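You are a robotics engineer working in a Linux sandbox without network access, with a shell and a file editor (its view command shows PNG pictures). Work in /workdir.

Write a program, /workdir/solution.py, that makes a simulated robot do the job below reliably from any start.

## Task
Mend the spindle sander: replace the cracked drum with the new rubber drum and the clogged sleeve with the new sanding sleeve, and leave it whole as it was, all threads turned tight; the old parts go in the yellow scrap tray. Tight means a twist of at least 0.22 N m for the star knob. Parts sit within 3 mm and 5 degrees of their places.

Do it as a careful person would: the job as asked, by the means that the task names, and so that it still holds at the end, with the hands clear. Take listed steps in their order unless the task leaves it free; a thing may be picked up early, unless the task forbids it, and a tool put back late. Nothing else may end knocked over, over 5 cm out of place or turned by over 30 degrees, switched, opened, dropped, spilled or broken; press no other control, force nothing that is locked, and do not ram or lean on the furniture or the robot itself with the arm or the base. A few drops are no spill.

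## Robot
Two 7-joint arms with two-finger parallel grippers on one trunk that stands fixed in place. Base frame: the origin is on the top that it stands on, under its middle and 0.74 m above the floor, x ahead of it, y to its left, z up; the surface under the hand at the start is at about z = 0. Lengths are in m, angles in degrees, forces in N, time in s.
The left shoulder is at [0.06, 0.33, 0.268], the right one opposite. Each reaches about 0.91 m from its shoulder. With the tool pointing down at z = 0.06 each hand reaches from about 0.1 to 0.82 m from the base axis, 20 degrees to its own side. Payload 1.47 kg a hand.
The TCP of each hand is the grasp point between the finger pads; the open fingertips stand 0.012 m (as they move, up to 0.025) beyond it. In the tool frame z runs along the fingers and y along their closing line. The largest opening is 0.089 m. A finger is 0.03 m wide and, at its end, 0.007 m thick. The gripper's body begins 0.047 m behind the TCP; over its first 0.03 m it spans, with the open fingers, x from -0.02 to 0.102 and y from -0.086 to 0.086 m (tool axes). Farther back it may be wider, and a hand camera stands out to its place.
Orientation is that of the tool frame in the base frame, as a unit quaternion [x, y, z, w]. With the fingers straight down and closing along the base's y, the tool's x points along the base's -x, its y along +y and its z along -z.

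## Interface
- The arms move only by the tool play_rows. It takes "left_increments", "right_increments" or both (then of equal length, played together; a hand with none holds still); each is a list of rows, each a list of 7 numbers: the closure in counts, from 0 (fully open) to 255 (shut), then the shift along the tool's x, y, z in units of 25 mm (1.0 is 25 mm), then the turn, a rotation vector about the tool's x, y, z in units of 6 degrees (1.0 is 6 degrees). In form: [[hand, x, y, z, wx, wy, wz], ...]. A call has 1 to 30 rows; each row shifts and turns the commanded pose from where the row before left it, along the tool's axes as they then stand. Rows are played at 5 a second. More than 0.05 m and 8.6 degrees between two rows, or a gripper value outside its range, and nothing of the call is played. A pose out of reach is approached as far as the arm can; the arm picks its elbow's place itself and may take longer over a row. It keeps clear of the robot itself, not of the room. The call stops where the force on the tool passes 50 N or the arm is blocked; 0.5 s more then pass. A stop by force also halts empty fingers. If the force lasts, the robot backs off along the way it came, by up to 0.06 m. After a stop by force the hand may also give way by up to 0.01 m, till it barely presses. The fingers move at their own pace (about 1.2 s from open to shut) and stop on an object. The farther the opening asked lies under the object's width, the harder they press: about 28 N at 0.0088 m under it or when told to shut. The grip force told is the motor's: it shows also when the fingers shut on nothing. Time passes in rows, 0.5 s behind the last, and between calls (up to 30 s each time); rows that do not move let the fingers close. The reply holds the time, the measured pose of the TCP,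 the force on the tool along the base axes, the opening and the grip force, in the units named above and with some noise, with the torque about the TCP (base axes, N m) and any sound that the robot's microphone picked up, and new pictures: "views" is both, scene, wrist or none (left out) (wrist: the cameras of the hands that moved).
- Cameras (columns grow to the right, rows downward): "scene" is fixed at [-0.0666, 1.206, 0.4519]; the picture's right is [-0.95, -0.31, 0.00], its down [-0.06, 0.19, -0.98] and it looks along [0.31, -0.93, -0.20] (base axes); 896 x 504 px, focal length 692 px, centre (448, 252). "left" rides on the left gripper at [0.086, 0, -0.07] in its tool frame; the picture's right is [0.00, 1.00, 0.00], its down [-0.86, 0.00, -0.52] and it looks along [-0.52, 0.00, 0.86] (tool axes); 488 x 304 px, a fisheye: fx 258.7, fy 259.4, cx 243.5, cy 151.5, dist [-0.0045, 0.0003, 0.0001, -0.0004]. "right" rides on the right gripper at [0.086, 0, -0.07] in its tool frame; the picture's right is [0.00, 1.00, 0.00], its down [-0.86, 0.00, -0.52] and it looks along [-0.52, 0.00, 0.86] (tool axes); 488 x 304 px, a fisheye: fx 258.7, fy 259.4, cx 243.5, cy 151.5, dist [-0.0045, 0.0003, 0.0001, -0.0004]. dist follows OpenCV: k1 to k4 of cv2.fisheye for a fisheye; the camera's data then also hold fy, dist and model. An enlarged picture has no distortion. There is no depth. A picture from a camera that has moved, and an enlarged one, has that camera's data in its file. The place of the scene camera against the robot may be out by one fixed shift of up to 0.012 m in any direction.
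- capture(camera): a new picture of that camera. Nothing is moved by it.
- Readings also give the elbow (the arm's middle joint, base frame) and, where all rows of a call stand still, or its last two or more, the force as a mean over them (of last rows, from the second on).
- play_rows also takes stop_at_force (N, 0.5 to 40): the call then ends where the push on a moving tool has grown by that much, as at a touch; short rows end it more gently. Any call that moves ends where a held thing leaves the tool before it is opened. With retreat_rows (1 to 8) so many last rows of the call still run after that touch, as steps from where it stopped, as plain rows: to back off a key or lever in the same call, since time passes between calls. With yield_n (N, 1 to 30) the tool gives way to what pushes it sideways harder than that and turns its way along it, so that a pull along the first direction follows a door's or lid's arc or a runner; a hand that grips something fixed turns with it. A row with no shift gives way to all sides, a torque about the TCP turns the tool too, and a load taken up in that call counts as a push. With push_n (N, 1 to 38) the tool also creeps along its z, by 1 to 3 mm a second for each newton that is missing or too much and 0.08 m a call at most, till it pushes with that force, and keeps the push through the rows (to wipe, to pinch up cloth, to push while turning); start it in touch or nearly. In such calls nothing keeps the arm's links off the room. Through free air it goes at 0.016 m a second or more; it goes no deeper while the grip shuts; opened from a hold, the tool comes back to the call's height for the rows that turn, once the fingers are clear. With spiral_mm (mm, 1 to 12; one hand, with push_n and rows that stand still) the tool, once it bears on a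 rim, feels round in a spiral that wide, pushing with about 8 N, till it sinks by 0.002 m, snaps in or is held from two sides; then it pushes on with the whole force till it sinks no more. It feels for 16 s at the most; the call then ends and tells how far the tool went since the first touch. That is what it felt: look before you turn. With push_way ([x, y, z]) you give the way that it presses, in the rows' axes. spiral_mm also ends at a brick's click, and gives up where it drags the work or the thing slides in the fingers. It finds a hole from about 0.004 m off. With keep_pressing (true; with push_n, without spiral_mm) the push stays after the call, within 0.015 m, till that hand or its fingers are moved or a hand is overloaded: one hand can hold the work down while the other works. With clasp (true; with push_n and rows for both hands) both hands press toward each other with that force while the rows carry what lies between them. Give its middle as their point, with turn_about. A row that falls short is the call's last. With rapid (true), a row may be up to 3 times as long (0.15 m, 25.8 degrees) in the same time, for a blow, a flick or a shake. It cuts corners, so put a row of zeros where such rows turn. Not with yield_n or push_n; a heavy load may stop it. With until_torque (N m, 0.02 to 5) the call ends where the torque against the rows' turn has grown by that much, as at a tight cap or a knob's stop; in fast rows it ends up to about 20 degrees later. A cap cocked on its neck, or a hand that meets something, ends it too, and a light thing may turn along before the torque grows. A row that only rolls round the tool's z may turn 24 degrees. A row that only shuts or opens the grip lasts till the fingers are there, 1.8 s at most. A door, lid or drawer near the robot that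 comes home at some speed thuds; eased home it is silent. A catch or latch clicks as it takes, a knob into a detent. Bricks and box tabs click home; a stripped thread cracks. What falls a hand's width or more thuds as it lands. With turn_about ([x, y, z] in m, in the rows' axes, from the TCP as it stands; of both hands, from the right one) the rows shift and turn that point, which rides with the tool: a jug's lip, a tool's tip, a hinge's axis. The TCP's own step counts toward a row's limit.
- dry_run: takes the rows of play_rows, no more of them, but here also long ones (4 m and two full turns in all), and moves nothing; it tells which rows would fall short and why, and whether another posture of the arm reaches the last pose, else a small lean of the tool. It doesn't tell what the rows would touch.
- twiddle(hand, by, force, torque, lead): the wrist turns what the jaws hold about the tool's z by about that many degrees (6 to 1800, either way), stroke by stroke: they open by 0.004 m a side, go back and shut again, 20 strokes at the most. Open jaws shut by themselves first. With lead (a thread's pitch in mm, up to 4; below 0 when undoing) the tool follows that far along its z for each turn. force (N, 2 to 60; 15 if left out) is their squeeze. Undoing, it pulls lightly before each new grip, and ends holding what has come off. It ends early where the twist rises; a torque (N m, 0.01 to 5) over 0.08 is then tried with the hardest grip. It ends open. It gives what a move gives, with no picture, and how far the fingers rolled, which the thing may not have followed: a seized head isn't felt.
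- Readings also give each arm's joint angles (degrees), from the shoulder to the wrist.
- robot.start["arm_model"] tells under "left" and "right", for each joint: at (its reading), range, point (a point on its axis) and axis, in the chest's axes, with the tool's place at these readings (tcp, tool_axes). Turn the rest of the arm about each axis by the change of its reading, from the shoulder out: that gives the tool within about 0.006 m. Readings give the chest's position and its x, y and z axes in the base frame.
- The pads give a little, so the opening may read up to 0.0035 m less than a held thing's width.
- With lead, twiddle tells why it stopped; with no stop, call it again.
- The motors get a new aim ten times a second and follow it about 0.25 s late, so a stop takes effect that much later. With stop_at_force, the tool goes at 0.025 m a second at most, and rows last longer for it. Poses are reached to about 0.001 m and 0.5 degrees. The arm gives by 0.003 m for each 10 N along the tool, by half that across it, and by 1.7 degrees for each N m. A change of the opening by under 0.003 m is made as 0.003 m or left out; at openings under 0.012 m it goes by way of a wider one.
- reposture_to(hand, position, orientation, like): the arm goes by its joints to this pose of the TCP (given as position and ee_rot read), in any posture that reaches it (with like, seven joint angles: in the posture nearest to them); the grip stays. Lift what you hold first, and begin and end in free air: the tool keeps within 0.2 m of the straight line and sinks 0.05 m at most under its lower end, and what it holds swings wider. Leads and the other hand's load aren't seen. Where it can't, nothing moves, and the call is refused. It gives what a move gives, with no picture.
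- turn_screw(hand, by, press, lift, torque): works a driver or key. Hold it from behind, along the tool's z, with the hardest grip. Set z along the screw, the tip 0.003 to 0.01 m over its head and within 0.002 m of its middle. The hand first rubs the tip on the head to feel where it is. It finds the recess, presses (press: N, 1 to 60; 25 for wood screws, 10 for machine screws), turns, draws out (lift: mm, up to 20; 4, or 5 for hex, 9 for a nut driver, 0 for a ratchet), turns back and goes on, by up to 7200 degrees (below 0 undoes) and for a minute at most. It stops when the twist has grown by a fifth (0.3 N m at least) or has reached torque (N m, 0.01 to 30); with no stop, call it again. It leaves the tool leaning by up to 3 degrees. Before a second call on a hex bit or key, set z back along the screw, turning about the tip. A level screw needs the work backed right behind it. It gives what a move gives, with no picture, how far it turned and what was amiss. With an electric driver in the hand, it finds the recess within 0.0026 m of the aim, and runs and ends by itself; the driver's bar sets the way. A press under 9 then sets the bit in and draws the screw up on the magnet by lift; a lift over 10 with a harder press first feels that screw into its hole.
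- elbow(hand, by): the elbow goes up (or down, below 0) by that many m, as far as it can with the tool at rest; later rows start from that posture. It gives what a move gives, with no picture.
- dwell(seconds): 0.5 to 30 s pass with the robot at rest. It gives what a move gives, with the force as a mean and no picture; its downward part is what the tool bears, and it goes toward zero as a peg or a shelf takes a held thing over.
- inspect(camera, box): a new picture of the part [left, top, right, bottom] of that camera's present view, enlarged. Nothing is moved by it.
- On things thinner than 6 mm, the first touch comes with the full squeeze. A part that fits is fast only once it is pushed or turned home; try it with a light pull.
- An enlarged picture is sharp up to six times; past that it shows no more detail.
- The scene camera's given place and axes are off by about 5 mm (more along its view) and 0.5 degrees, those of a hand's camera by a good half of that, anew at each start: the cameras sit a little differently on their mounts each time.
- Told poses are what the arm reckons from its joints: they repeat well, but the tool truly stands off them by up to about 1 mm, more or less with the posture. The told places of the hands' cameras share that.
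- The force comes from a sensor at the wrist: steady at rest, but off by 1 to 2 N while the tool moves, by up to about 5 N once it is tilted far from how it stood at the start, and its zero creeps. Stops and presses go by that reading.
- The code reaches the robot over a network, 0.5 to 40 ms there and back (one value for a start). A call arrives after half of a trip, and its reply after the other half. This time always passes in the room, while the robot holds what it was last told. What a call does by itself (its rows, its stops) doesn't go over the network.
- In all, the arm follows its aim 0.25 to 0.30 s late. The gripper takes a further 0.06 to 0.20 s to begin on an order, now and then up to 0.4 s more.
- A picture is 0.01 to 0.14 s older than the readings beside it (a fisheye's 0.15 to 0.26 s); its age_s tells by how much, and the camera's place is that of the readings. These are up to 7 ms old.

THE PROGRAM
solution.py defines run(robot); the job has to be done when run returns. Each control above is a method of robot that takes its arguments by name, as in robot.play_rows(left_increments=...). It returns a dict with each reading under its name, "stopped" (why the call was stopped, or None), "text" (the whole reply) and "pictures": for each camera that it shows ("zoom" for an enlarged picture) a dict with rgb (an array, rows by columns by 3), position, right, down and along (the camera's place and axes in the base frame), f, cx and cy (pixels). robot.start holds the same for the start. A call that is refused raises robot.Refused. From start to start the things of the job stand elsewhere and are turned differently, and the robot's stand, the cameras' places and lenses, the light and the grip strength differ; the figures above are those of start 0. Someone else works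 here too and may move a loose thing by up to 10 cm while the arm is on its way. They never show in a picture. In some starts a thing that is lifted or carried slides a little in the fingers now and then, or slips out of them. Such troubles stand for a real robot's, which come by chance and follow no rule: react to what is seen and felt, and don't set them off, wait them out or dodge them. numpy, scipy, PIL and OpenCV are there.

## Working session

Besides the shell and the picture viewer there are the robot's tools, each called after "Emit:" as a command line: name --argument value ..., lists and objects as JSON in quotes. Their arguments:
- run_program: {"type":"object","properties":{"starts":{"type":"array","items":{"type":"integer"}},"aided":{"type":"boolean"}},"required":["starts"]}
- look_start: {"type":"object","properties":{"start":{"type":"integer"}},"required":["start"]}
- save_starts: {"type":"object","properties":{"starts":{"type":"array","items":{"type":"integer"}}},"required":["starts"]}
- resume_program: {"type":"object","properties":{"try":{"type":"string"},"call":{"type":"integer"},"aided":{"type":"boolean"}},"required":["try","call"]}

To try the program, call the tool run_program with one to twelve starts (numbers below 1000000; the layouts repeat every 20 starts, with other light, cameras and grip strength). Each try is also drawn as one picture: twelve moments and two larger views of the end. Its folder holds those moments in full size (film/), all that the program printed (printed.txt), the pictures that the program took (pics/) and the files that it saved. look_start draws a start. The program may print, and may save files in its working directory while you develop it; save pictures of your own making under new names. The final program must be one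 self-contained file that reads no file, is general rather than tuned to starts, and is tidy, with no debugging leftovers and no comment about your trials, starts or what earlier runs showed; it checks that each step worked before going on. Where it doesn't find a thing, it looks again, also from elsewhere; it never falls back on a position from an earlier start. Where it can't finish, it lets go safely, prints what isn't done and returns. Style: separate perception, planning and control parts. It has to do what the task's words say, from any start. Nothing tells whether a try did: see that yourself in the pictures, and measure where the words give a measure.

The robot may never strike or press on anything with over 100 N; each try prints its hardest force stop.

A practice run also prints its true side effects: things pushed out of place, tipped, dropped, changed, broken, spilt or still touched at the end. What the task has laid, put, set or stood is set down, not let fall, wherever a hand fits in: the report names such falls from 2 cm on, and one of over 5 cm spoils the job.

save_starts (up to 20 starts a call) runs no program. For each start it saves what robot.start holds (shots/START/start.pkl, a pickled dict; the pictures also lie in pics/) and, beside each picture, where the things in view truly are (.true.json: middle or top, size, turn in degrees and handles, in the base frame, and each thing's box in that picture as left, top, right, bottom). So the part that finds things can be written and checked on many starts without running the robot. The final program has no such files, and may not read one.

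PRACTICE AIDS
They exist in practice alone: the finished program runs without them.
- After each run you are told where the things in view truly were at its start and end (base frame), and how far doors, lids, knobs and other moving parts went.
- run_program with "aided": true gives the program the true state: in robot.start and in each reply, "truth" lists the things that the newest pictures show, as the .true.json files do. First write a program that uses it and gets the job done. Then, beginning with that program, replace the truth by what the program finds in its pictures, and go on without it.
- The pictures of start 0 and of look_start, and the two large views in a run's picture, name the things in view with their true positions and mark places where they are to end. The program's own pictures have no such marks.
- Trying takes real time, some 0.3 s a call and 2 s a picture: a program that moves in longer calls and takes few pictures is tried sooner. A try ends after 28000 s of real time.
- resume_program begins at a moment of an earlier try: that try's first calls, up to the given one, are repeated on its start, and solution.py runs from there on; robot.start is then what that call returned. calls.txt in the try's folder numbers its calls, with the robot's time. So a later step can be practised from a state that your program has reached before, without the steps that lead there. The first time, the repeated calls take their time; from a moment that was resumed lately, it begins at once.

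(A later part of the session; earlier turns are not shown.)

View /tmp/sc0.png

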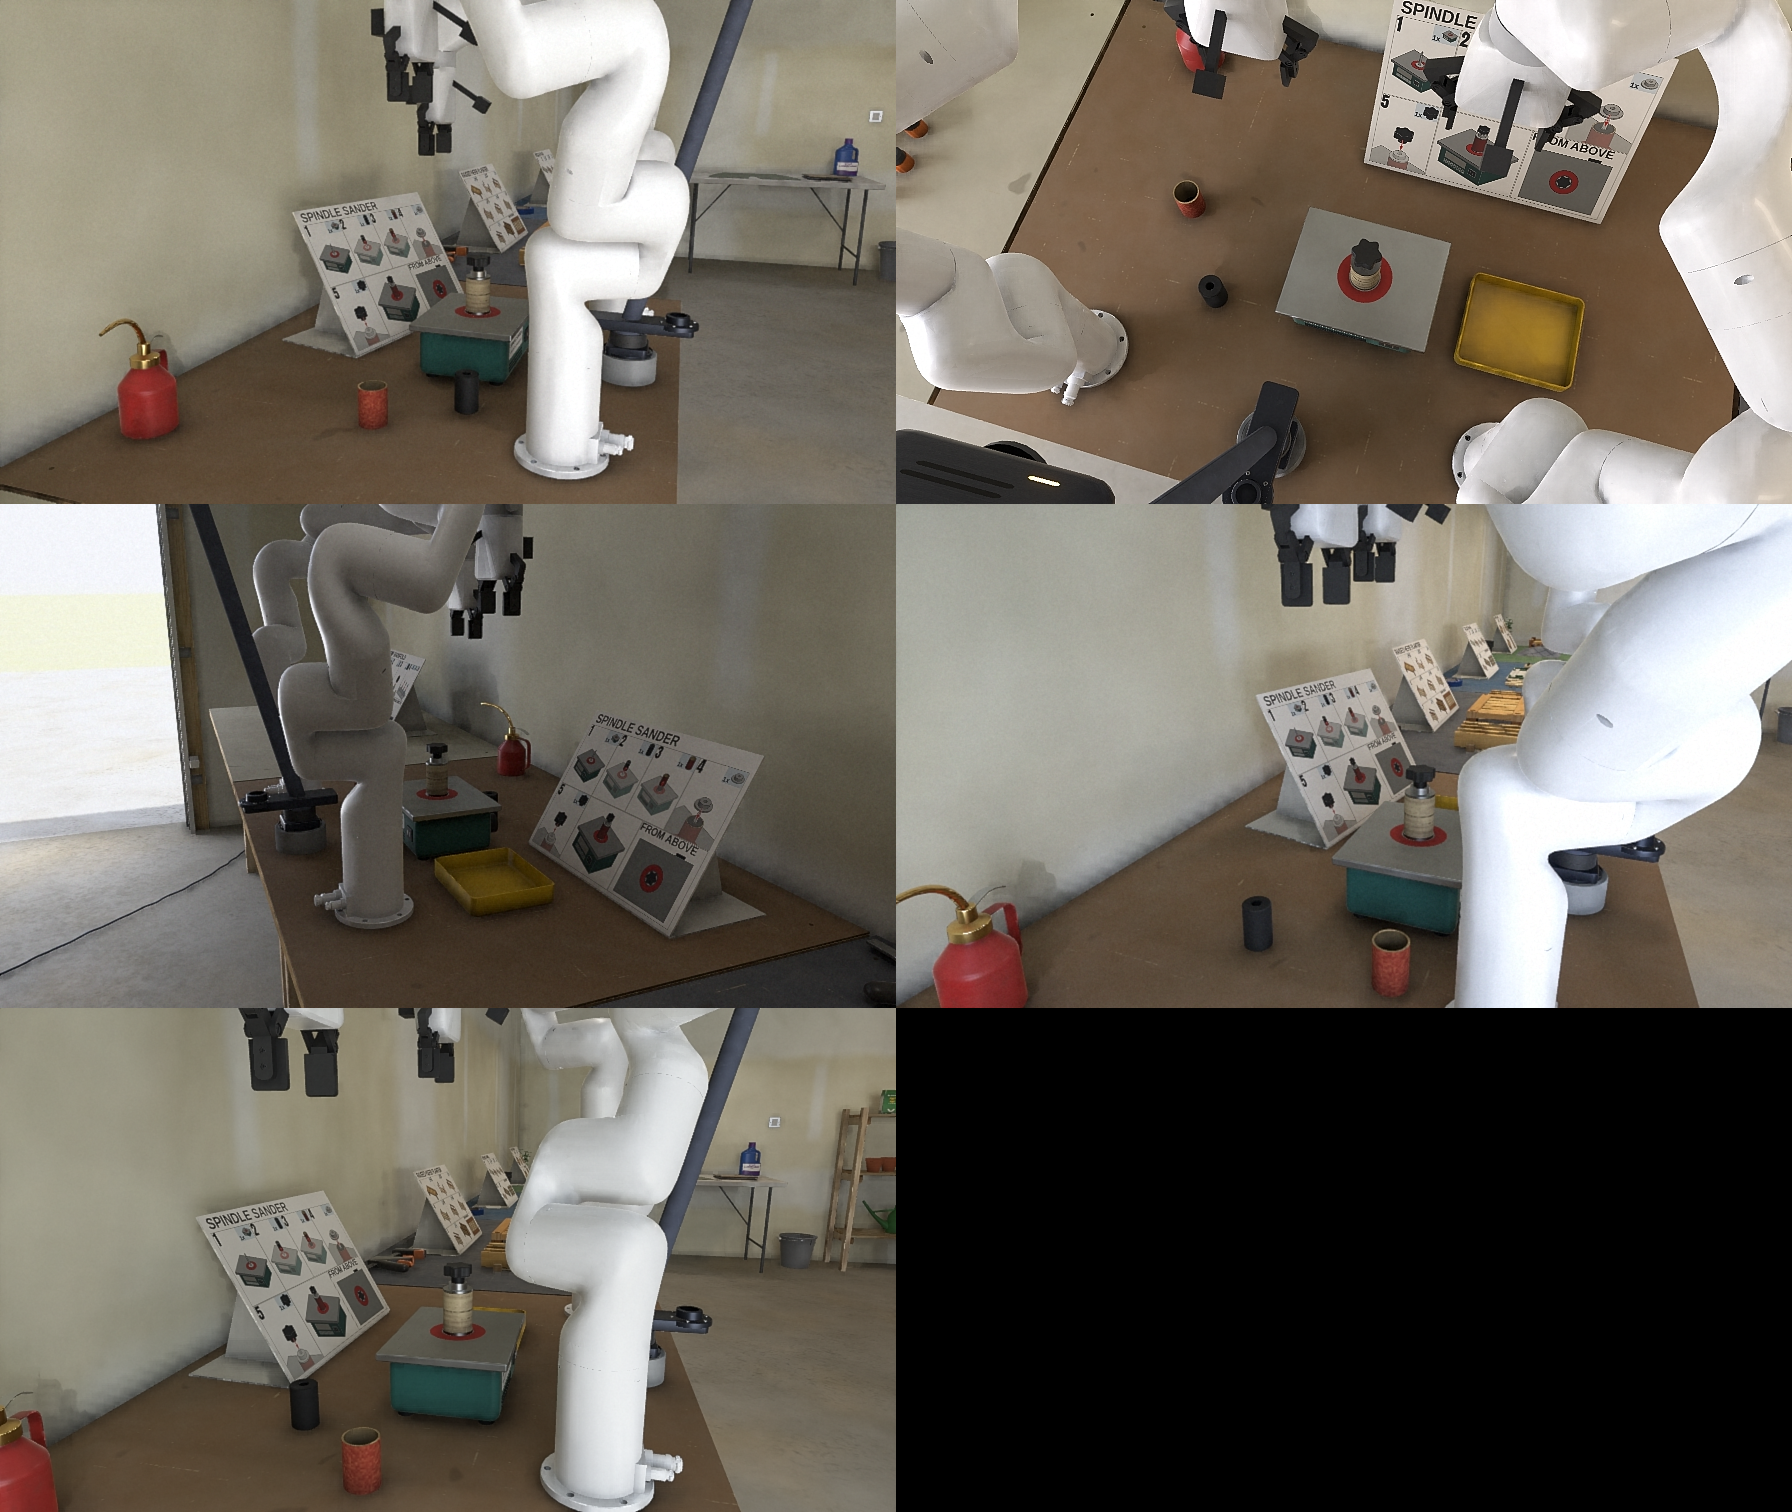

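View /tmp/sc1.png

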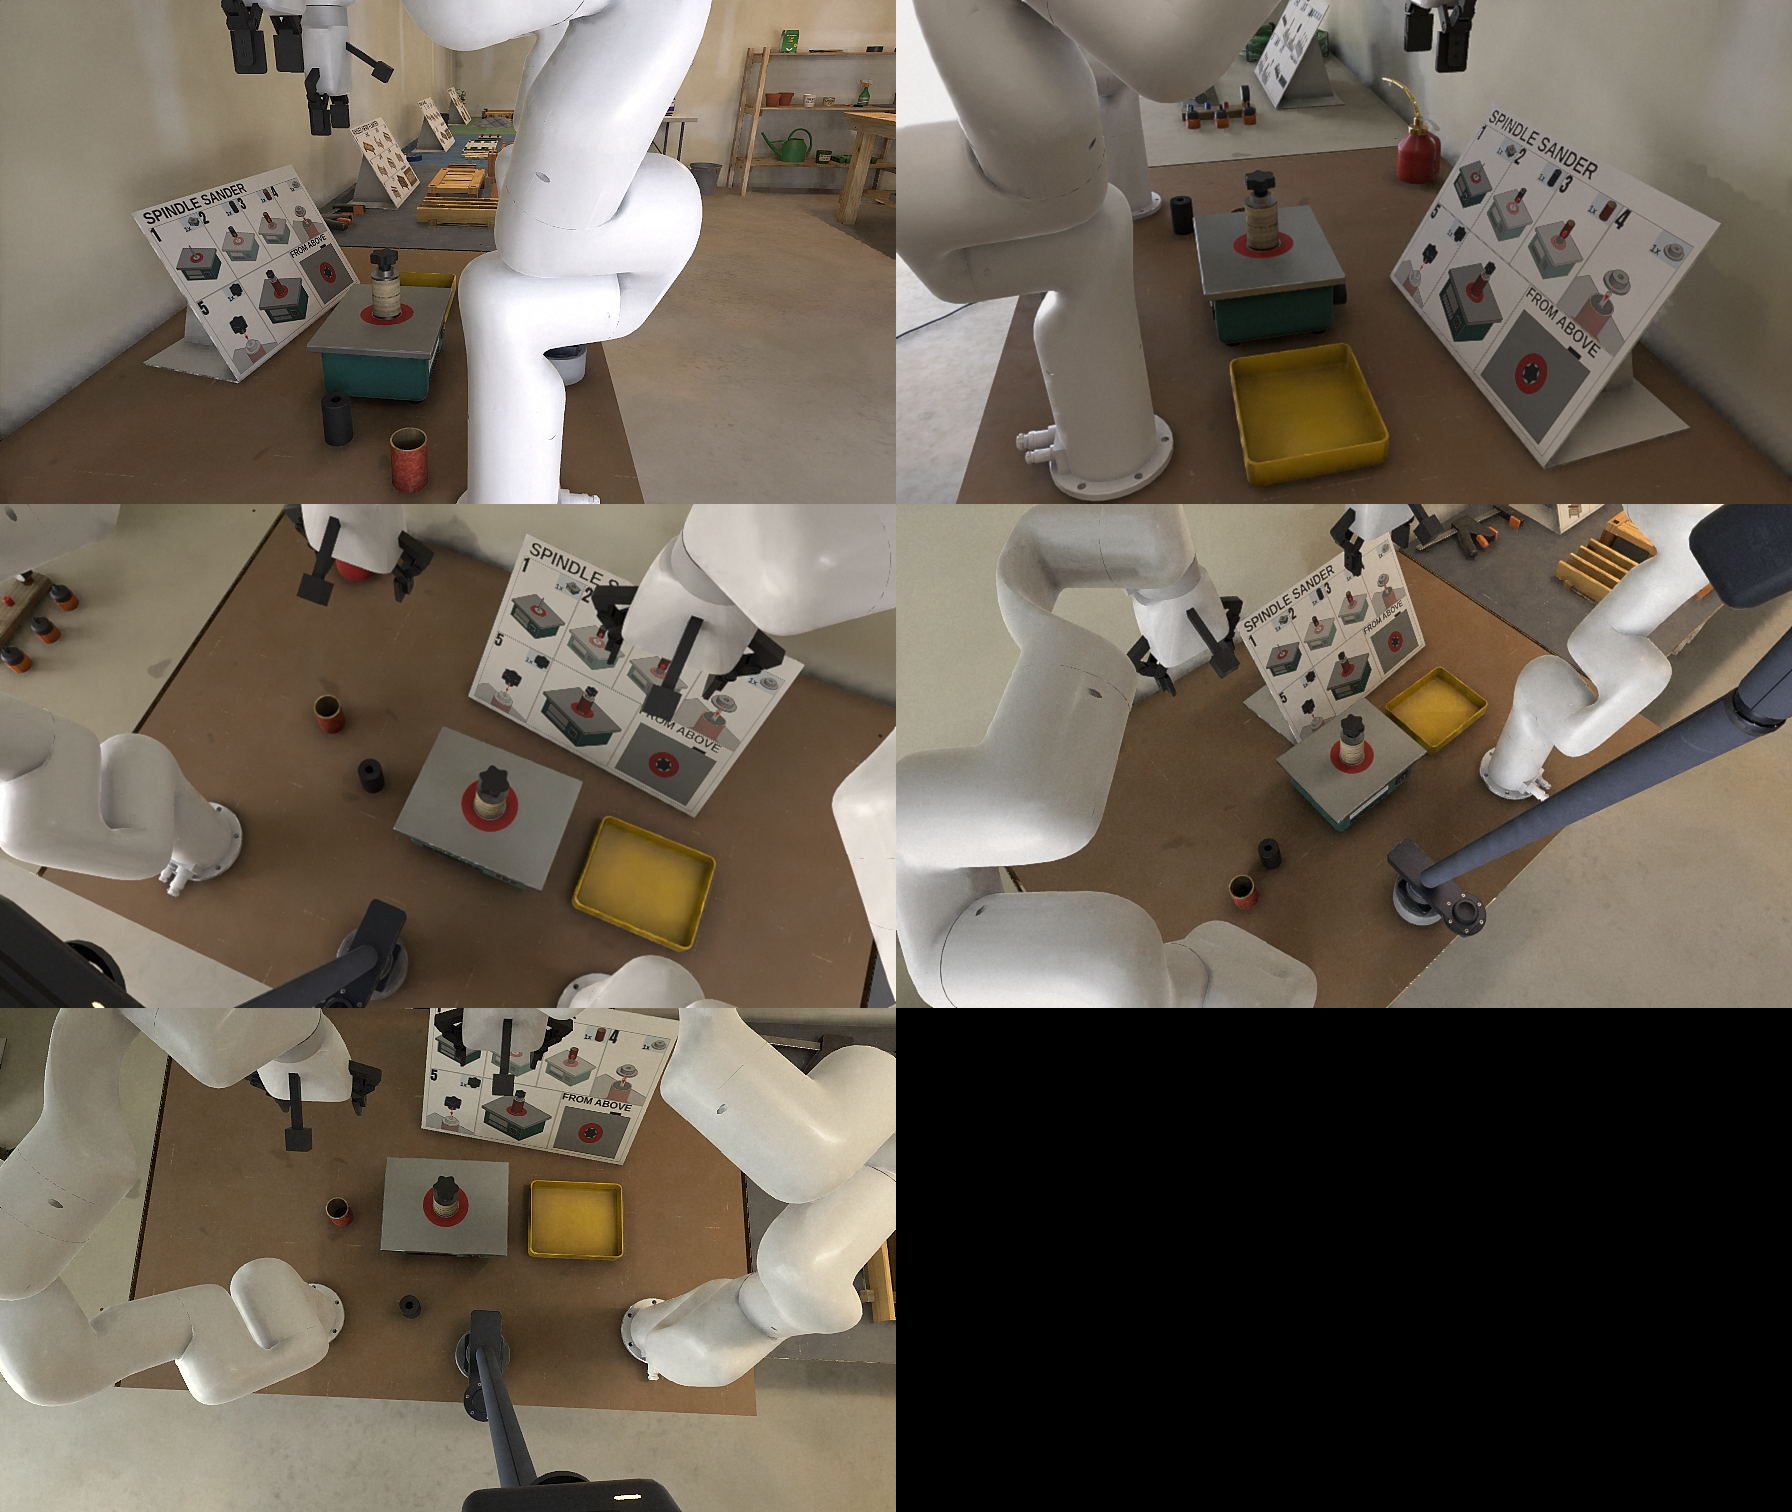

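View /tmp/sc2.png

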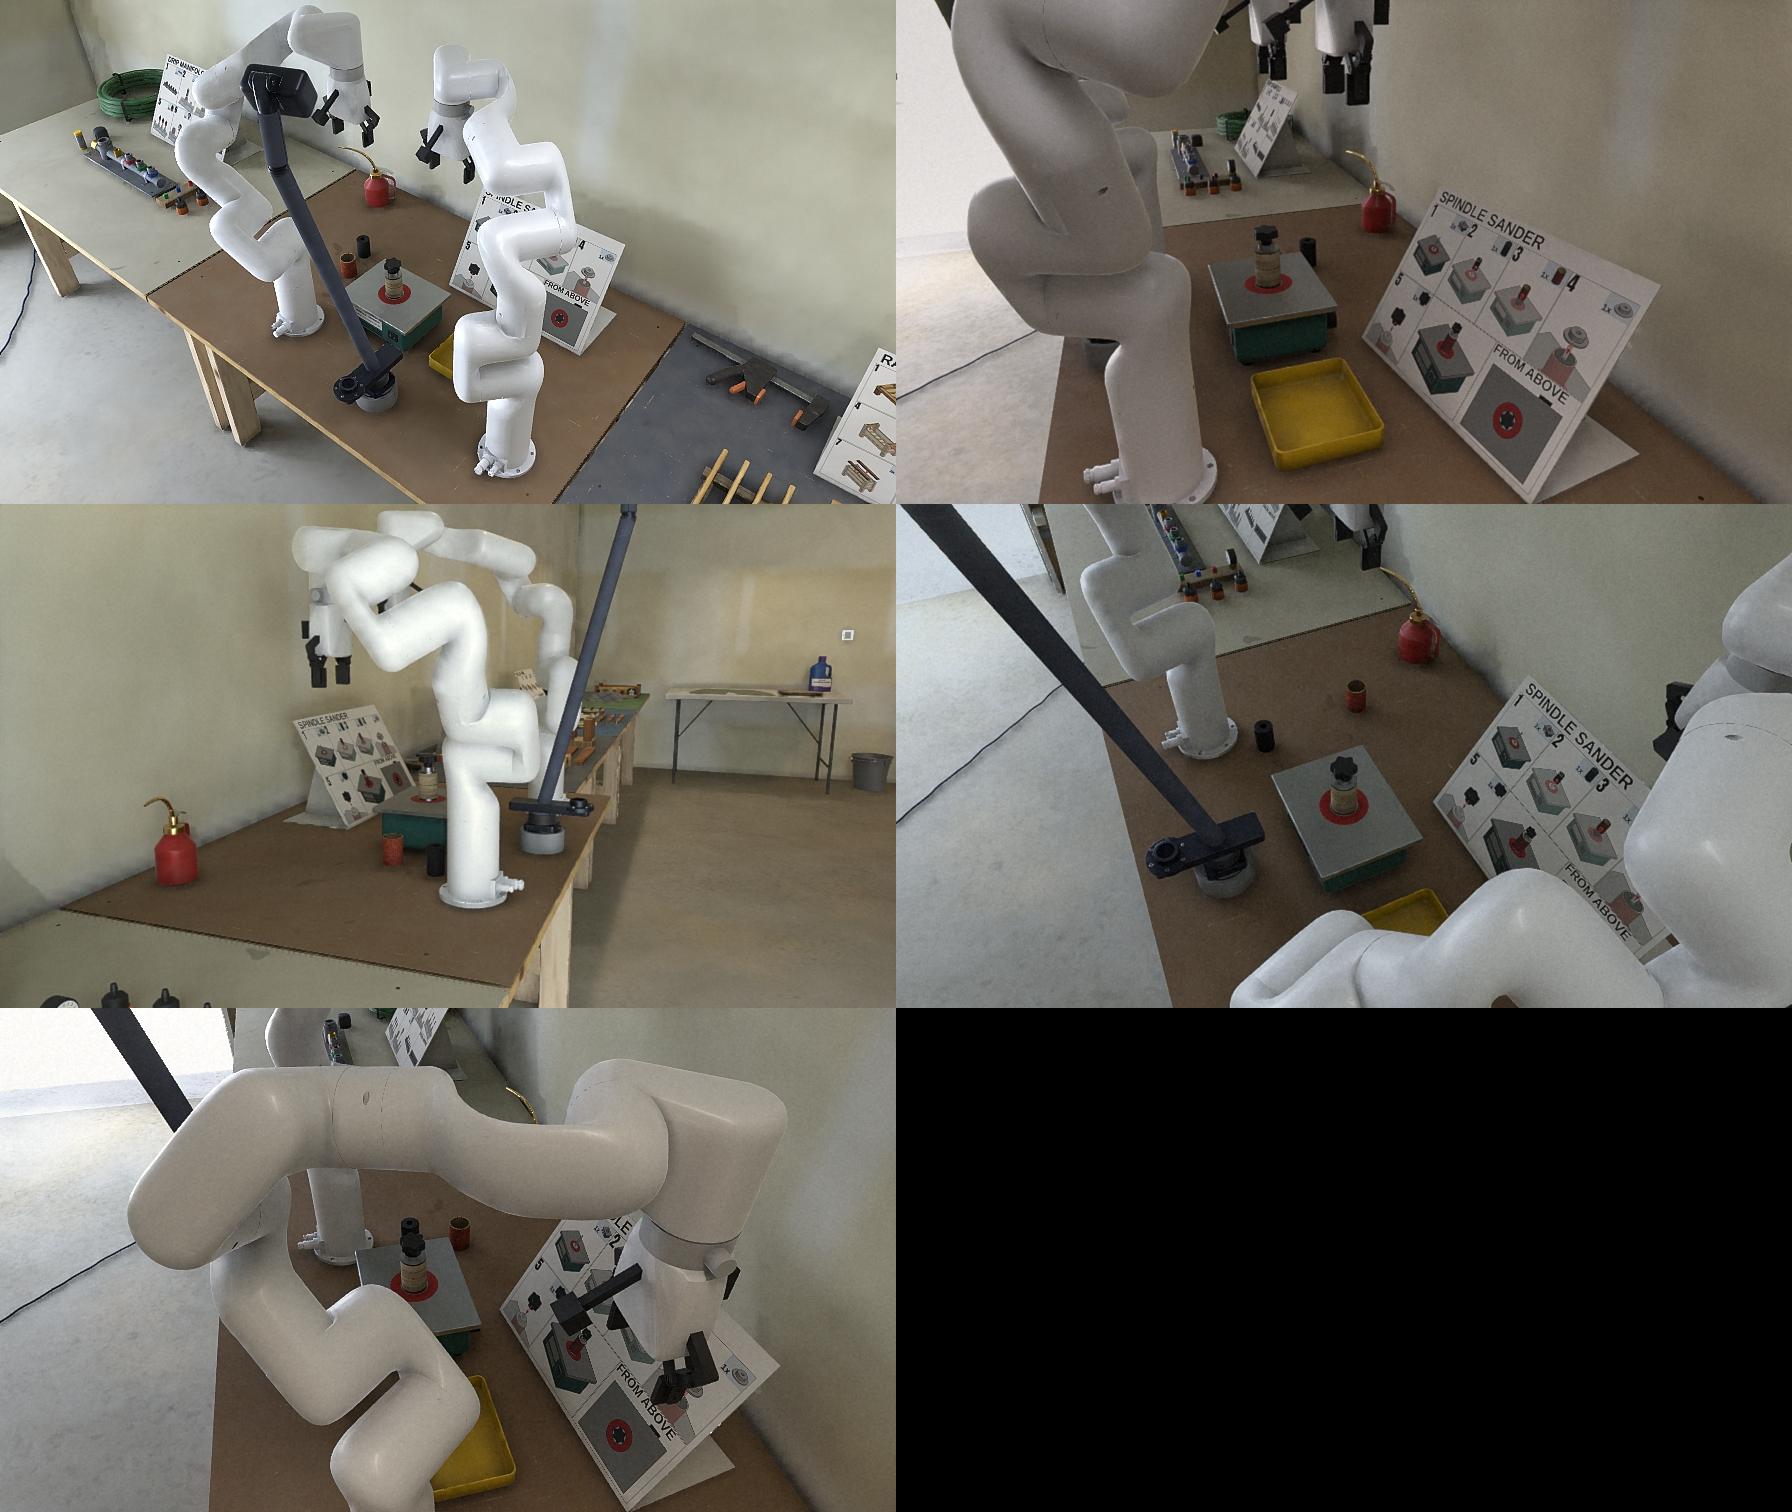

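View /tmp/sc3.png

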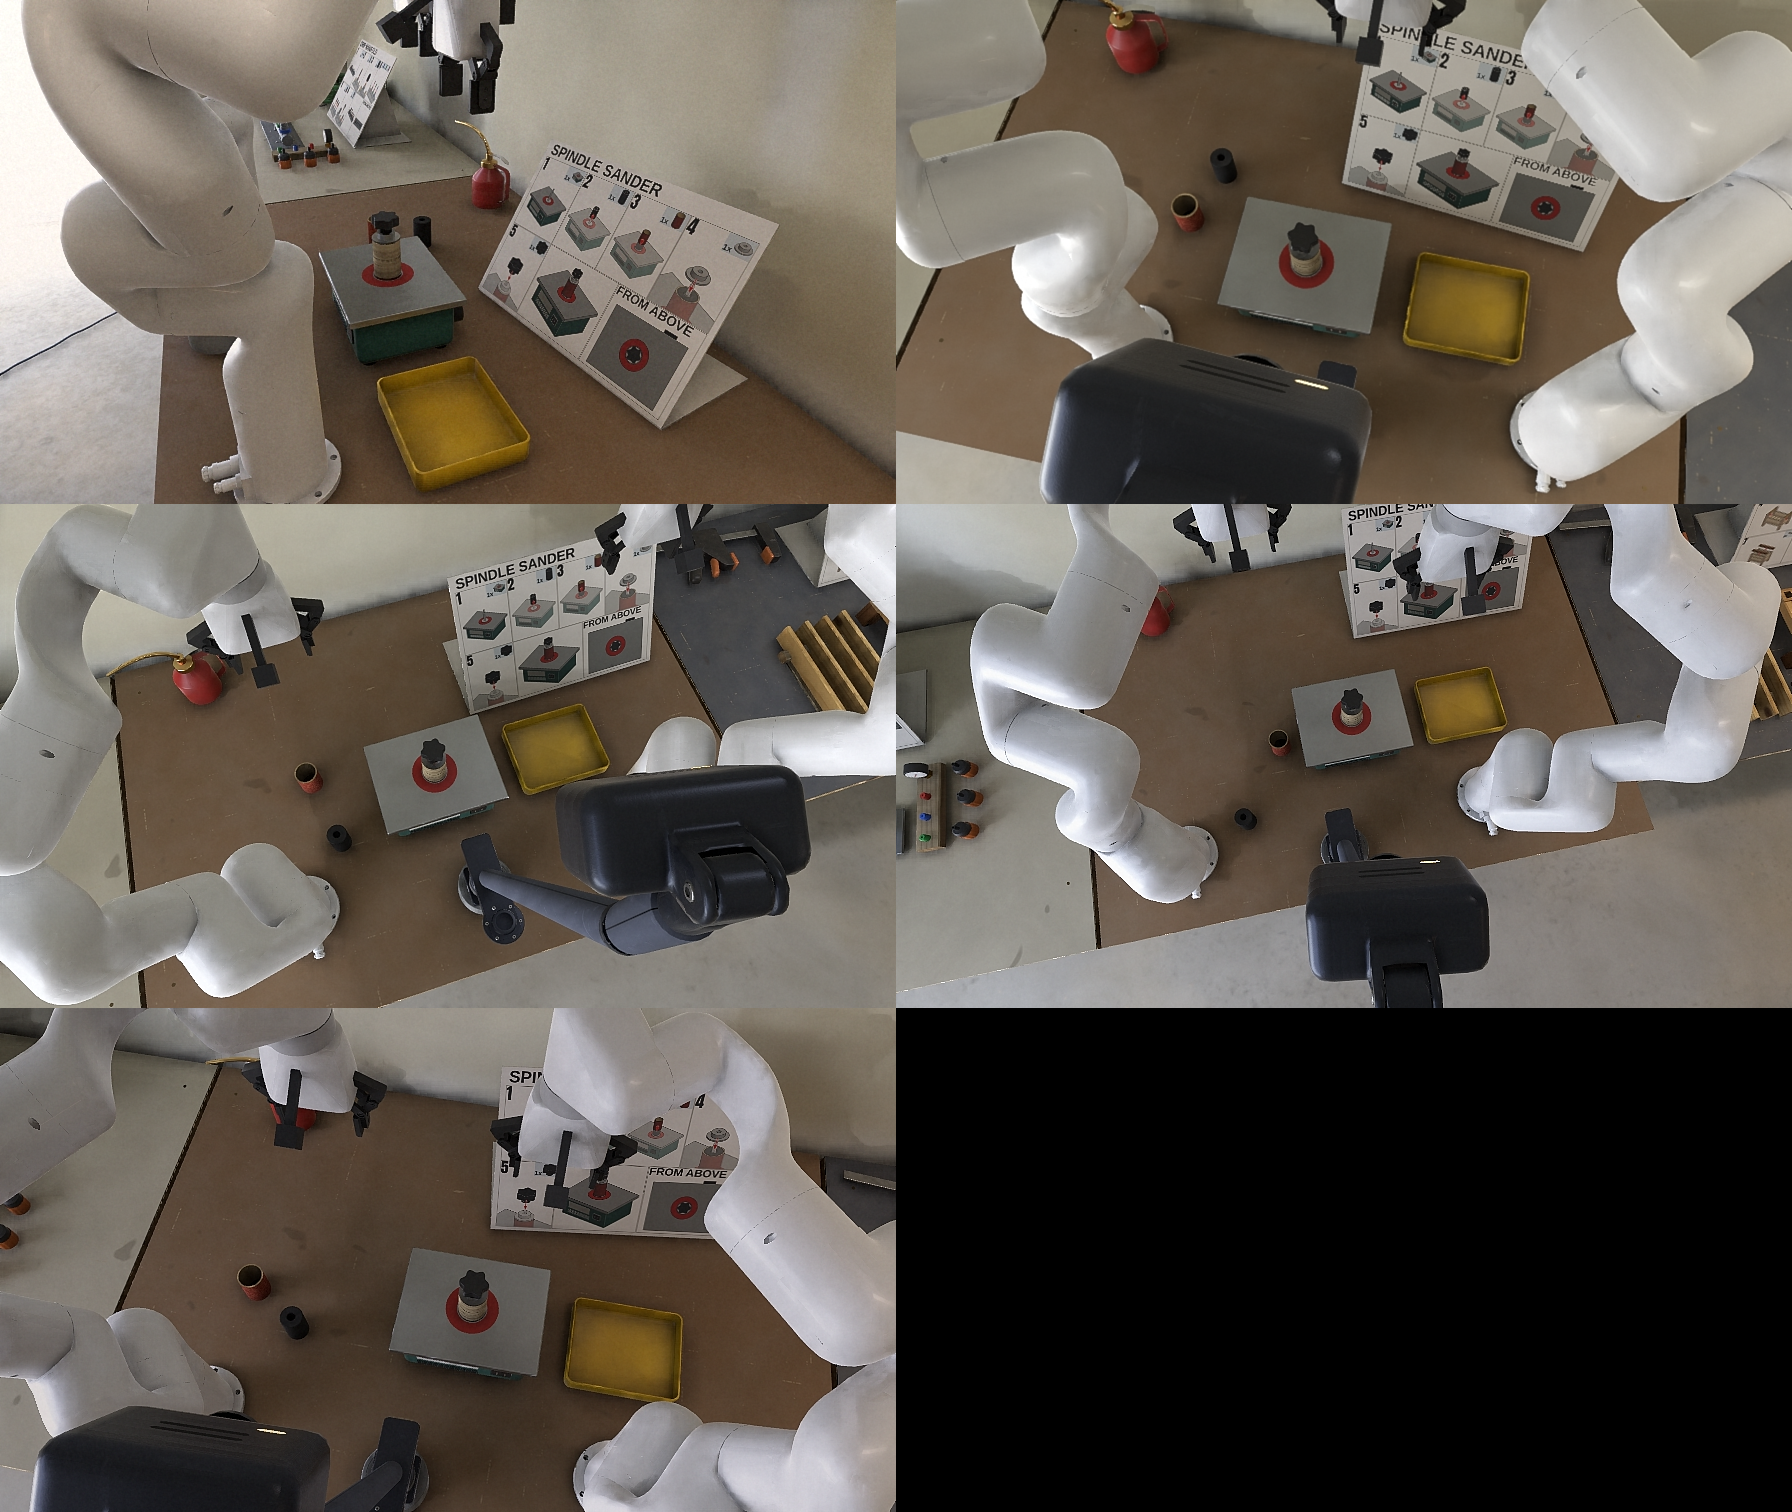

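```bash
cd /workdir; cat > lib0.py <<'E'
import numpy as np, cv2, pickle, json
from scipy.spatial.transform import Rotation as Rot
def down(yaw=0.0, pitch=0.0):
    return Rot.from_euler('z',yaw,degrees=True)*Rot.from_euler('y',pitch,degrees=True)*Rot.from_quat([0,1,0,0])
class Arm:
    def __init__(s,robot,name):
        s.r=robot; s.n=name; s.take(robot.start); s.g=0
    def take(s,rep):
        s.rep=rep; s.p=np.array(rep[s.n+'_position']); s.R=Rot.from_quat(rep[s.n+'_ee_rot'])
        s.f=np.array(rep[s.n+'_contact_force']); s.m=np.array(rep[s.n+'_moment']); s.o=rep[s.n+'_opening']
        return rep
    def rows(s,p,R,step=0.04,ang=8.0):
        d=np.array(p)-s.p; rv=(s.R.inv()*R).as_rotvec()
        n=max(1,int(np.ceil(max(np.linalg.norm(d)/step,np.degrees(np.linalg.norm(rv))/ang))))
        out=[];Rk=s.R
        for k in range(n):
            out.append([s.g]+list(Rk.inv().apply(d/n)/0.025)+list(np.degrees(rv/n)/6))
            Rk=Rk*Rot.from_rotvec(rv/n)
        return out
    def play(s,rows,**k):
        for i in range(0,len(rows),30):
            rep=s.take(s.r.play_rows(**{s.n+'_increments':[[float(x) for x in r] for r in rows[i:i+30]]},**k))
            if rep['stopped']: break
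        return rep
    def go(s,p,R=None,step=0.04,**k):
        R=s.R if R is None else R
        rep=s.play(s.rows(p,R,step),**k)
        s.log('go %s'%np.round(p,4)); return rep
    def grip(s,g,**k):
        s.g=g; rep=s.play([[g,0,0,0,0,0,0]],**k); s.log('grip %s'%g); return rep
    def log(s,t):
        r=s.rep
        print(s.n,t,'| t',r['time_s'],'p',s.p,'F',s.f,'M',s.m,'o',s.o,'gf',r[s.n+'_grasp_force'],'J',r[s.n+'_joint angles'],'stop',r['stopped'], {k:v for k,v in r.items() if not k.startswith(('left_','right_','chest','text','pictures','time_s','stopped','truth'))})
E
cat lib0.py > solution.py; cat >> solution.py <<'E'
def run(robot):
    L=Arm(robot,'left');R=Arm(robot,'right')
    r=robot.inspect(camera='scene',box=[490,90,830,470]); print(r['text']); print({k:(v if k!='rgb' else v.shape) for k,v in r['pictures']['zoom'].items()})
    r=robot.inspect(camera='scene',box=[310,150,430,270])
    R.go([0.3,-0.35,0.39],down(0))
    L.go([0.265,0.05,0.40],down(0))
    print(L.rep['text'])
    L.go([0.265,-0.07,0.30],down(0),views='wrist')
    r=robot.inspect(camera='left',box=[170,50,320,200]); print({k:(v if k!='rgb' else v.shape) for k,v in r['pictures']['zoom'].items()})
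    L.go([0.265,-0.07,0.24],down(0),views='wrist')
    r=robot.inspect(camera='left',box=[170,80,320,230])
    L.go([0.265,0.02,0.28],down(-90),views='both')
    r=robot.inspect(camera='left',box=[170,130,320,280])
E
```

```text
(no output)
```

Emit:
run_program --starts '[6]' --aided true

```text
start 6: the program ran to its end; ended at 9 s after 10 calls; force stops 0; side effects: none; picture: runs/002_start6/film.png
truly, at the start (base frame, m): new rubber drum middle [0.159, 0.204, 0.03], turned -138.0 degrees; new sanding sleeve middle [0.257, 0.128, 0.03], turned 165.0 degrees; clamp washer middle [0.265, -0.07, 0.17], turned -90.0 degrees; star knob middle [0.265, -0.07, 0.189], turned -90.0 degrees; clogged sleeve middle [0.265, -0.07, 0.134], turned -90.0 degrees; yellow scrap tray top [0.27, -0.325, 0.004], turned -90.0 degrees; leaflet middle [0.575, -0.244, 0.133], turned -85.0 degrees; spindle sander middle [0.27, -0.07, 0.093], turned -90.0 degrees; yellow scrap tray middle [0.27, -0.325, 0.018], turned -90.0 degrees
truly, at the end (base frame, m): new rubber drum middle [0.159, 0.204, 0.03], turned -138.0 degrees; new sanding sleeve middle [0.257, 0.128, 0.03], turned 165.0 degrees; clamp washer middle [0.265, -0.07, 0.17], turned -90.0 degrees; star knob middle [0.265, -0.07, 0.189], turned -90.0 degrees; clogged sleeve middle [0.265, -0.07, 0.134], turned -90.0 degrees; yellow scrap tray top [0.27, -0.325, 0.004], turned -90.0 degrees; spindle sander middle [0.27, -0.07, 0.093], turned -90.0 degrees; yellow scrap tray middle [0.27, -0.325, 0.018], turned -90.0 degrees; leaflet middle [0.575, -0.244, 0.133], turned -85.0 degrees
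, -0.9447,  0.5518]), 'right': array([ 0.9692, -0.2465,  0.    ]), 'down': array([-0.1161, -0.4565, -0.8821]), 'along': array([ 0.2174,  0.8549, -0.471 ]), 'f': 918.3, 'cx': 301.8, 'cy': 214.9, 'age_s': 0.029, 'rgb': (504, 896, 3)}
right go [ 0.3  -0.35  0.39] | t 1.7 p [ 0.2994 -0.3502  0.39  ] F [ 0.  -0.4  0.3] M [ 0.05  0.01 -0.01] o 0.0888 gf 0.1 J [73.9, -65.6, -31.2, 123.1, -31.6, 115.0, -134.8] stop None {"right joints allow a turn about the tool's z of": [360.0, -90.0]}
left go [0.265 0.05  0.4  ] | t 3.0 p [0.2642 0.0498 0.4   ] F [-0.7  0.1  0.5] M [-0.02 -0.1   0.  ] o 0.0888 gf 0.0 J [51.9, -23.7, 1.7, 111.8, 0.4, 91.8, -126.7] stop None {"left joints allow a turn about the tool's z of": [50.0, -350.0]}
time_s: 3.0
left_position: [0.2642, 0.0498, 0.4]
left_ee_rot: [0.001, 1.0, 0.001, 0.003]
left_contact_force: [-0.7, 0.1, 0.5]
left_moment: [-0.02, -0.1, 0.0]
left_opening: 0.0888
left_grasp_force: 0.0
left_joint angles: [51.9, -23.7, 1.7, 111.8, 0.4, 91.8, -126.7]
left_elbow: [0.0159, 0.3839, 0.5568]
right_position: [0.3, -0.3502, 0.3899]
right_ee_rot: [0.001, 1.0, 0.0, 0.001]
right_contact_force: [0.3, -0.2, 0.1]
right_moment: [0.03, 0.04, 0.0]
right_opening: 0.0888
right_grasp_force: 0.0
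right_joint angles: [74.1, -65.3, -31.4, 122.8, -31.5, 115.1, -134.8]
right_elbow: [0.0178, -0.5751, 0.431]
left joints allow a turn about the tool's z of: [50.0, -350.0]
chest position: [0.0002, 0.0, 0.2679]
chest axes: [[1.0, 0.0, 0.0], [0.0, 1.0, 0.0], [0.0, 0.0, 1.0]]
left go [ 0.265 -0.07   0.3  ] | t 4.4 p [ 0.2648 -0.0703  0.3006] F [-0.3 -0.3  0.6] M [ 0.04 -0.05  0.  ] o 0.0888 gf 0.0 J [54.4, -5.7, 8.0, 111.3, 1.1, 74.6, -118.0] stop None {"left joints allow a turn about the tool's z of": [50.0, -290.0]}
{'position': array([ 0.1775, -0.0703,  0.3711]), 'right': array([ 0.e+00,  1.e+00, -3.e-04]), 'down': array([0.8576, 0.    , 0.5144]), 'along': array([ 5.144e-01, -2.000e-04, -8.576e-01]), 'f': 773.1, 'cx': 238.7, 'cy': 333.2, 'age_s': 0.184, 'rgb': (488, 488, 3)}
left go [ 0.265 -0.07   0.24 ] | t 5.4 p [ 0.2652 -0.0697  0.2394] F [-0.1 -0.1 -0.6] M [ 0.02 -0.05  0.01] o 0.0888 gf 0.1 J [54.0, -4.3, 8.4, 119.9, 1.0, 64.3, -118.0] stop None {"left joints allow a turn about the tool's z of": [50.0, -290.0]}
left go [0.265 0.02  0.28 ] | t 8.6 p [0.2645 0.0197 0.2794] F [-0.1 -0.2 -0.1] M [ 0.04 -0.02  0.  ] o 0.0888 gf 0.0 J [137.7, -51.9, -56.9, 125.5, -41.5, 89.7, -175.5] stop None {"left joints allow a turn about the tool's z of": [20.0, -360.0]}
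```

```bash
cd /workdir/runs/002_start6; ls -R . | head -60; cat calls.txt; head -c 2500 printed.txt
```

```text
.:
calls.txt
film
film.png
pics
printed.txt
solution.py

./film:
00_0s.png
01_0s.png
02_5s.png
03_5s.png
04_5s.png
05_5s.png
06_9s.png
07_9s.png
08_9s.png
09_9s.png
10_9s.png
11_9s.png

./pics:
000_left.json
000_left.png
000_right.json
000_right.png
000_scene.json
000_scene.png
001_zoom.json
001_zoom.png
002_zoom.json
002_zoom.png
005_left.json
005_left.png
006_zoom.json
006_zoom.png
007_left.json
007_left.png
009_zoom.json
009_zoom.png
010_left.json
010_left.png
010_scene.json
010_scene.png
011_zoom.json
011_zoom.png
1 0.0 s inspect
2 0.1 s inspect
3 1.7 s play_rows
4 3.0 s play_rows
5 4.4 s play_rows
6 4.4 s inspect
7 5.4 s play_rows
8 5.4 s inspect
9 8.6 s play_rows
10 8.7 s inspect
1.33 times; it has an f, cx and cy of its own
{'position': array([ 0.1617, -0.9447,  0.5518]), 'right': array([ 0.9692, -0.2465,  0.    ]), 'down': array([-0.1161, -0.4565, -0.8821]), 'along': array([ 0.2174,  0.8549, -0.471 ]), 'f': 918.3, 'cx': 301.8, 'cy': 214.9, 'age_s': 0.029, 'rgb': (504, 896, 3)}
right go [ 0.3  -0.35  0.39] | t 1.7 p [ 0.2994 -0.3502  0.39  ] F [ 0.  -0.4  0.3] M [ 0.05  0.01 -0.01] o 0.0888 gf 0.1 J [73.9, -65.6, -31.2, 123.1, -31.6, 115.0, -134.8] stop None {"right joints allow a turn about the tool's z of": [360.0, -90.0]}
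left go [0.265 0.05  0.4  ] | t 3.0 p [0.2642 0.0498 0.4   ] F [-0.7  0.1  0.5] M [-0.02 -0.1   0.  ] o 0.0888 gf 0.0 J [51.9, -23.7, 1.7, 111.8, 0.4, 91.8, -126.7] stop None {"left joints allow a turn about the tool's z of": [50.0, -350.0]}
time_s: 3.0
left_position: [0.2642, 0.0498, 0.4]
left_ee_rot: [0.001, 1.0, 0.001, 0.003]
left_contact_force: [-0.7, 0.1, 0.5]
left_moment: [-0.02, -0.1, 0.0]
left_opening: 0.0888
left_grasp_force: 0.0
left_joint angles: [51.9, -23.7, 1.7, 111.8, 0.4, 91.8, -126.7]
left_elbow: [0.0159, 0.3839, 0.5568]
right_position: [0.3, -0.3502, 0.3899]
right_ee_rot: [0.001, 1.0, 0.0, 0.001]
right_contact_force: [0.3, -0.2, 0.1]
right_moment: [0.03, 0.04, 0.0]
right_opening: 0.0888
right_grasp_force: 0.0
right_joint angles: [74.1, -65.3, -31.4, 122.8, -31.5, 115.1, -134.8]
right_elbow: [0.0178, -0.5751, 0.431]
left joints allow a turn about the tool's z of: [50.0, -350.0]
chest position: [0.0002, 0.0, 0.2679]
chest axes: [[1.0, 0.0, 0.0], [0.0, 1.0, 0.0], [0.0, 0.0, 1.0]]
left go [ 0.265 -0.07   0.3  ] | t 4.4 p [ 0.2648 -0.0703  0.3006] F [-0.3 -0.3  0.6] M [ 0.04 -0.05  0.  ] o 0.0888 gf 0.0 J [54.4, -5.7, 8.0, 111.3, 1.1, 74.6, -118.0] stop None {"left joints allow a turn about the tool's z of": [50.0, -290.0]}
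{'position': array([ 0.1775, -0.0703,  0.3711]), 'right': array([ 0.e+00,  1.e+00, -3.e-04]), 'down': array([0.8576, 0.    , 0.5144]), 'along': array([ 5.144e-01, -2.000e-04, -8.576e-01]), 'f': 773.1, 'cx': 238.7, 'cy': 333.2, 'age_s': 0.184, 'rgb': (488, 488, 3)}
left go [ 0.265 -0.07   0.24 ] | t 5.4 p [ 0.2652 -0.0697  0.2394] F [-0.1 -0.1 -0.6] M [ 0.02 -0.05  0.01] o 0.0888 gf 0.1 J [54.0, -4.3, 8.4, 119.9, 1.0, 64.3, -118.0] stop None {"left joints allow a turn about the tool's z of": [50.0, -290.0]}
left go [0.265 0.02  0.28 ] | t 8.6 p [0.2645 0.0197 0.2794] F [-0.1 -0.2 -0.1] M [ 0.04 -0.02  0.  ] o 0.0888 gf 0.0 J [137.7, -51.9, -56.9, 125.5, -41.5, 89.7, -175.5] stop
```

```bash
cd /workdir; cat > mont.py <<'E'
import sys
from PIL import Image, ImageDraw
def mont(files,out,cols=3,scale=1.0):
    ims=[Image.open(f).convert('RGB') for f in files]
    ims=[i.resize((int(i.width*scale),int(i.height*scale)),Image.LANCZOS) if scale!=1 else i for i in ims]
    w=max(i.width for i in ims);h=max(i.height for i in ims)
    W=Image.new('RGB',(w*min(cols,len(ims)),h*((len(ims)+cols-1)//cols)))
    for k,i in enumerate(ims):
        ImageDraw.Draw(i).text((2,2),'/'.join(files[k].split('/')[-3::2]),fill=(255,255,0))
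        W.paste(i,((k%cols)*w,(k//cols)*h))
    W.save(out)
if __name__=='__main__':
    mont(sys.argv[4:],sys.argv[1],int(sys.argv[2]),float(sys.argv[3]))
E
cd runs/002_start6/pics; python3 /workdir/mont.py /tmp/a.png 3 1 005_left.png 007_left.png 010_left.png 006_zoom.png 009_zoom.png 011_zoom.png;  python3 /workdir/mont.py /tmp/b.png 2 1 001_zoom.png 002_zoom.png
```

```text
(no output)
```

View /tmp/a.png

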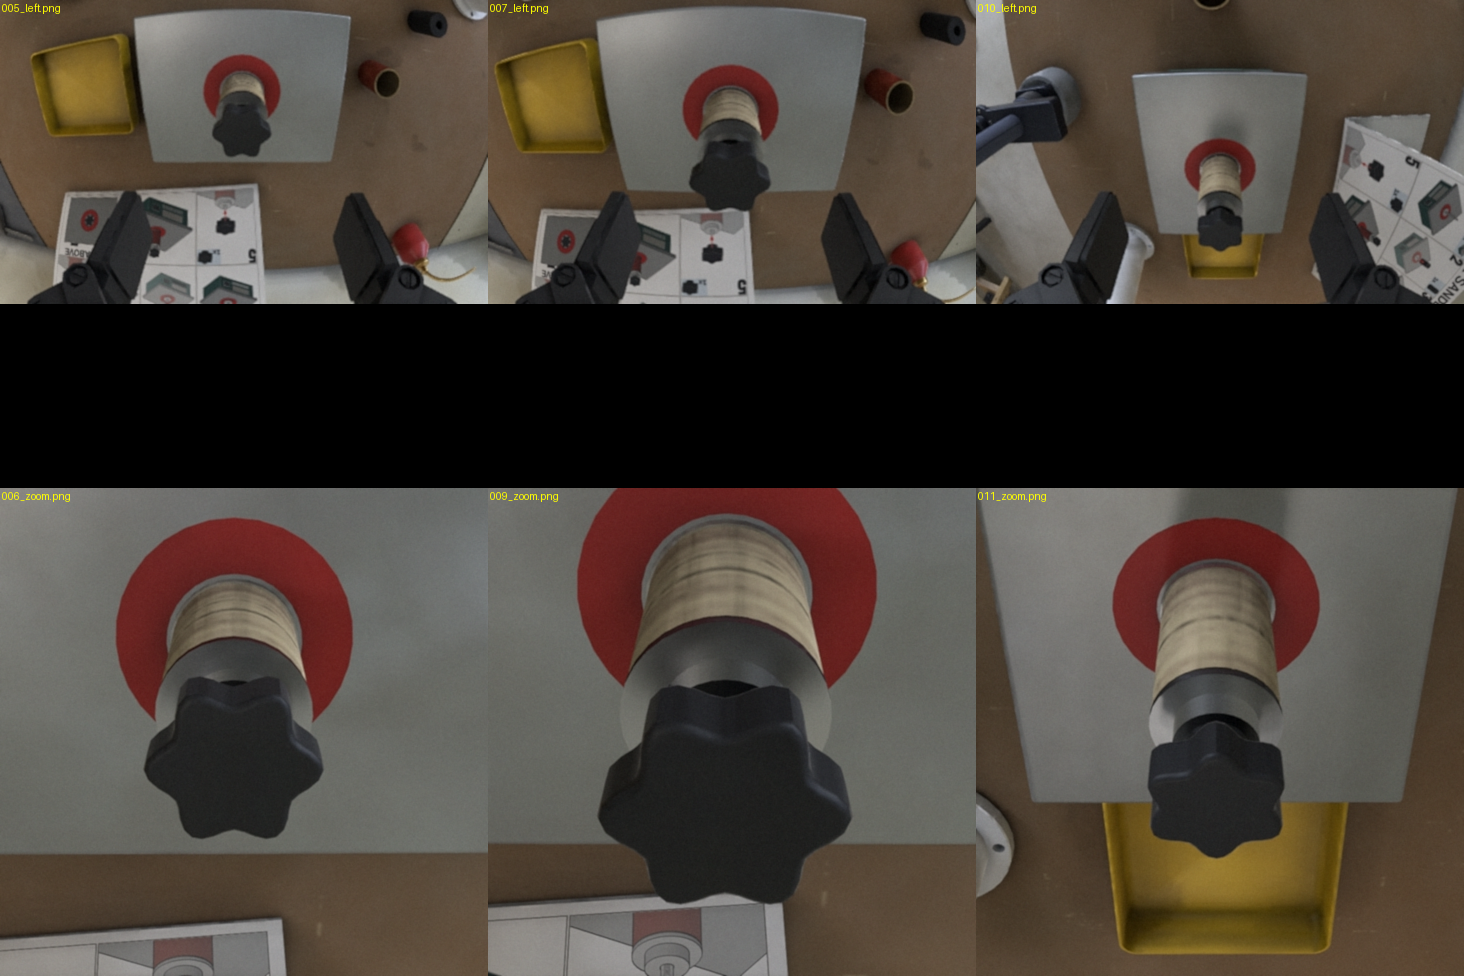

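View /tmp/b.png

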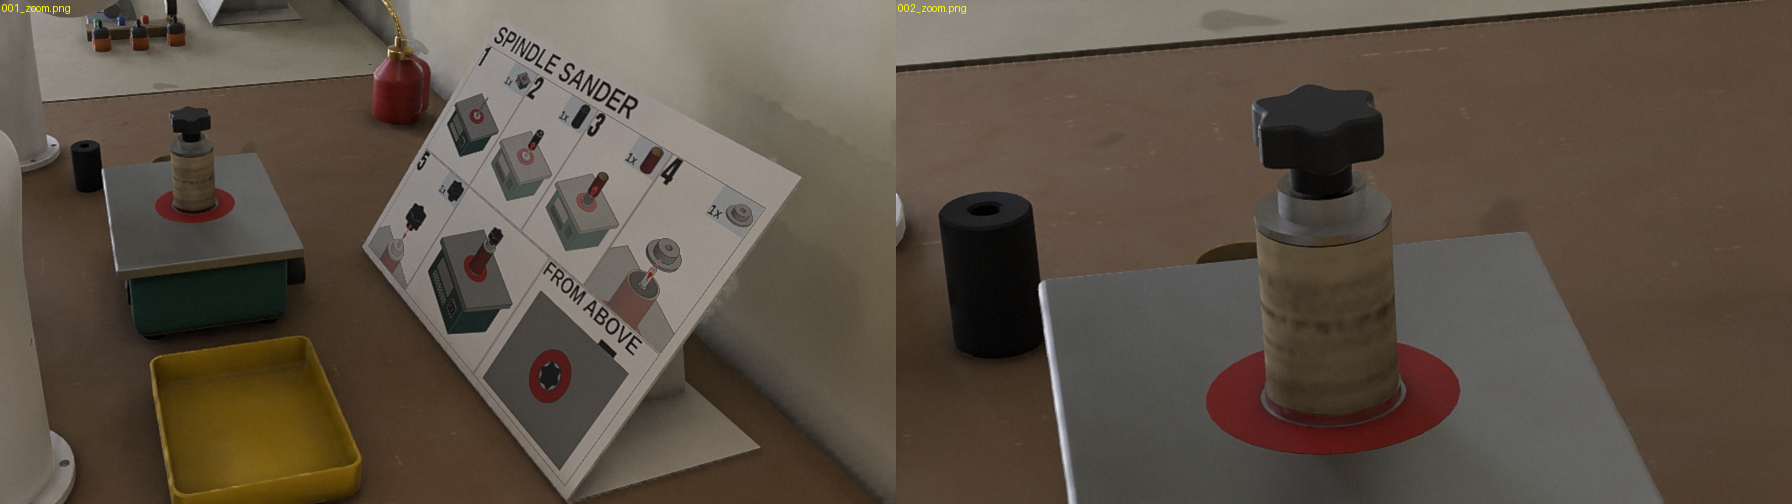

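```bash
cd /workdir; cat lib0.py > solution.py; cat >> solution.py <<'E'
def run(robot):
    L=Arm(robot,'left');R=Arm(robot,'right')
    L.go([0.35,0.33,0.42],down(0))
    R.go([0.265,-0.15,0.35],down(0))
    R.go([0.32,-0.14,0.14],down(0))
    for g in (0,60,100,130,170,255):
        R.grip(g)
        R.go([0.32,-0.125,0.135],down(0))
        R.go([0.32,-0.125,0.10],step=0.002,stop_at_force=3)
        print('   ==> g',g,'open',R.o,'z',R.p[2],R.f)
        R.go([0.32,-0.125,0.135],down(0))
    R.grip(0)
    R.go([0.32,-0.125,0.26],down(0))
    R.go([0.265,-0.07,0.26],down(0))
    R.grip(70)
    R.go([0.265,-0.07,0.207],down(0),step=0.01,views='both')
    robot.inspect(camera='scene',box=[310,130,430,250])
    r=R.take(robot.twiddle(hand='right',by=-720,force=30,torque=1.0,lead=-1.25)); R.log('tw'); print(r['text'])
    robot.inspect(camera='scene',box=[310,130,430,250]); print(robot.capture(camera='right')['truth'])
E
```

```text
(no output)
```

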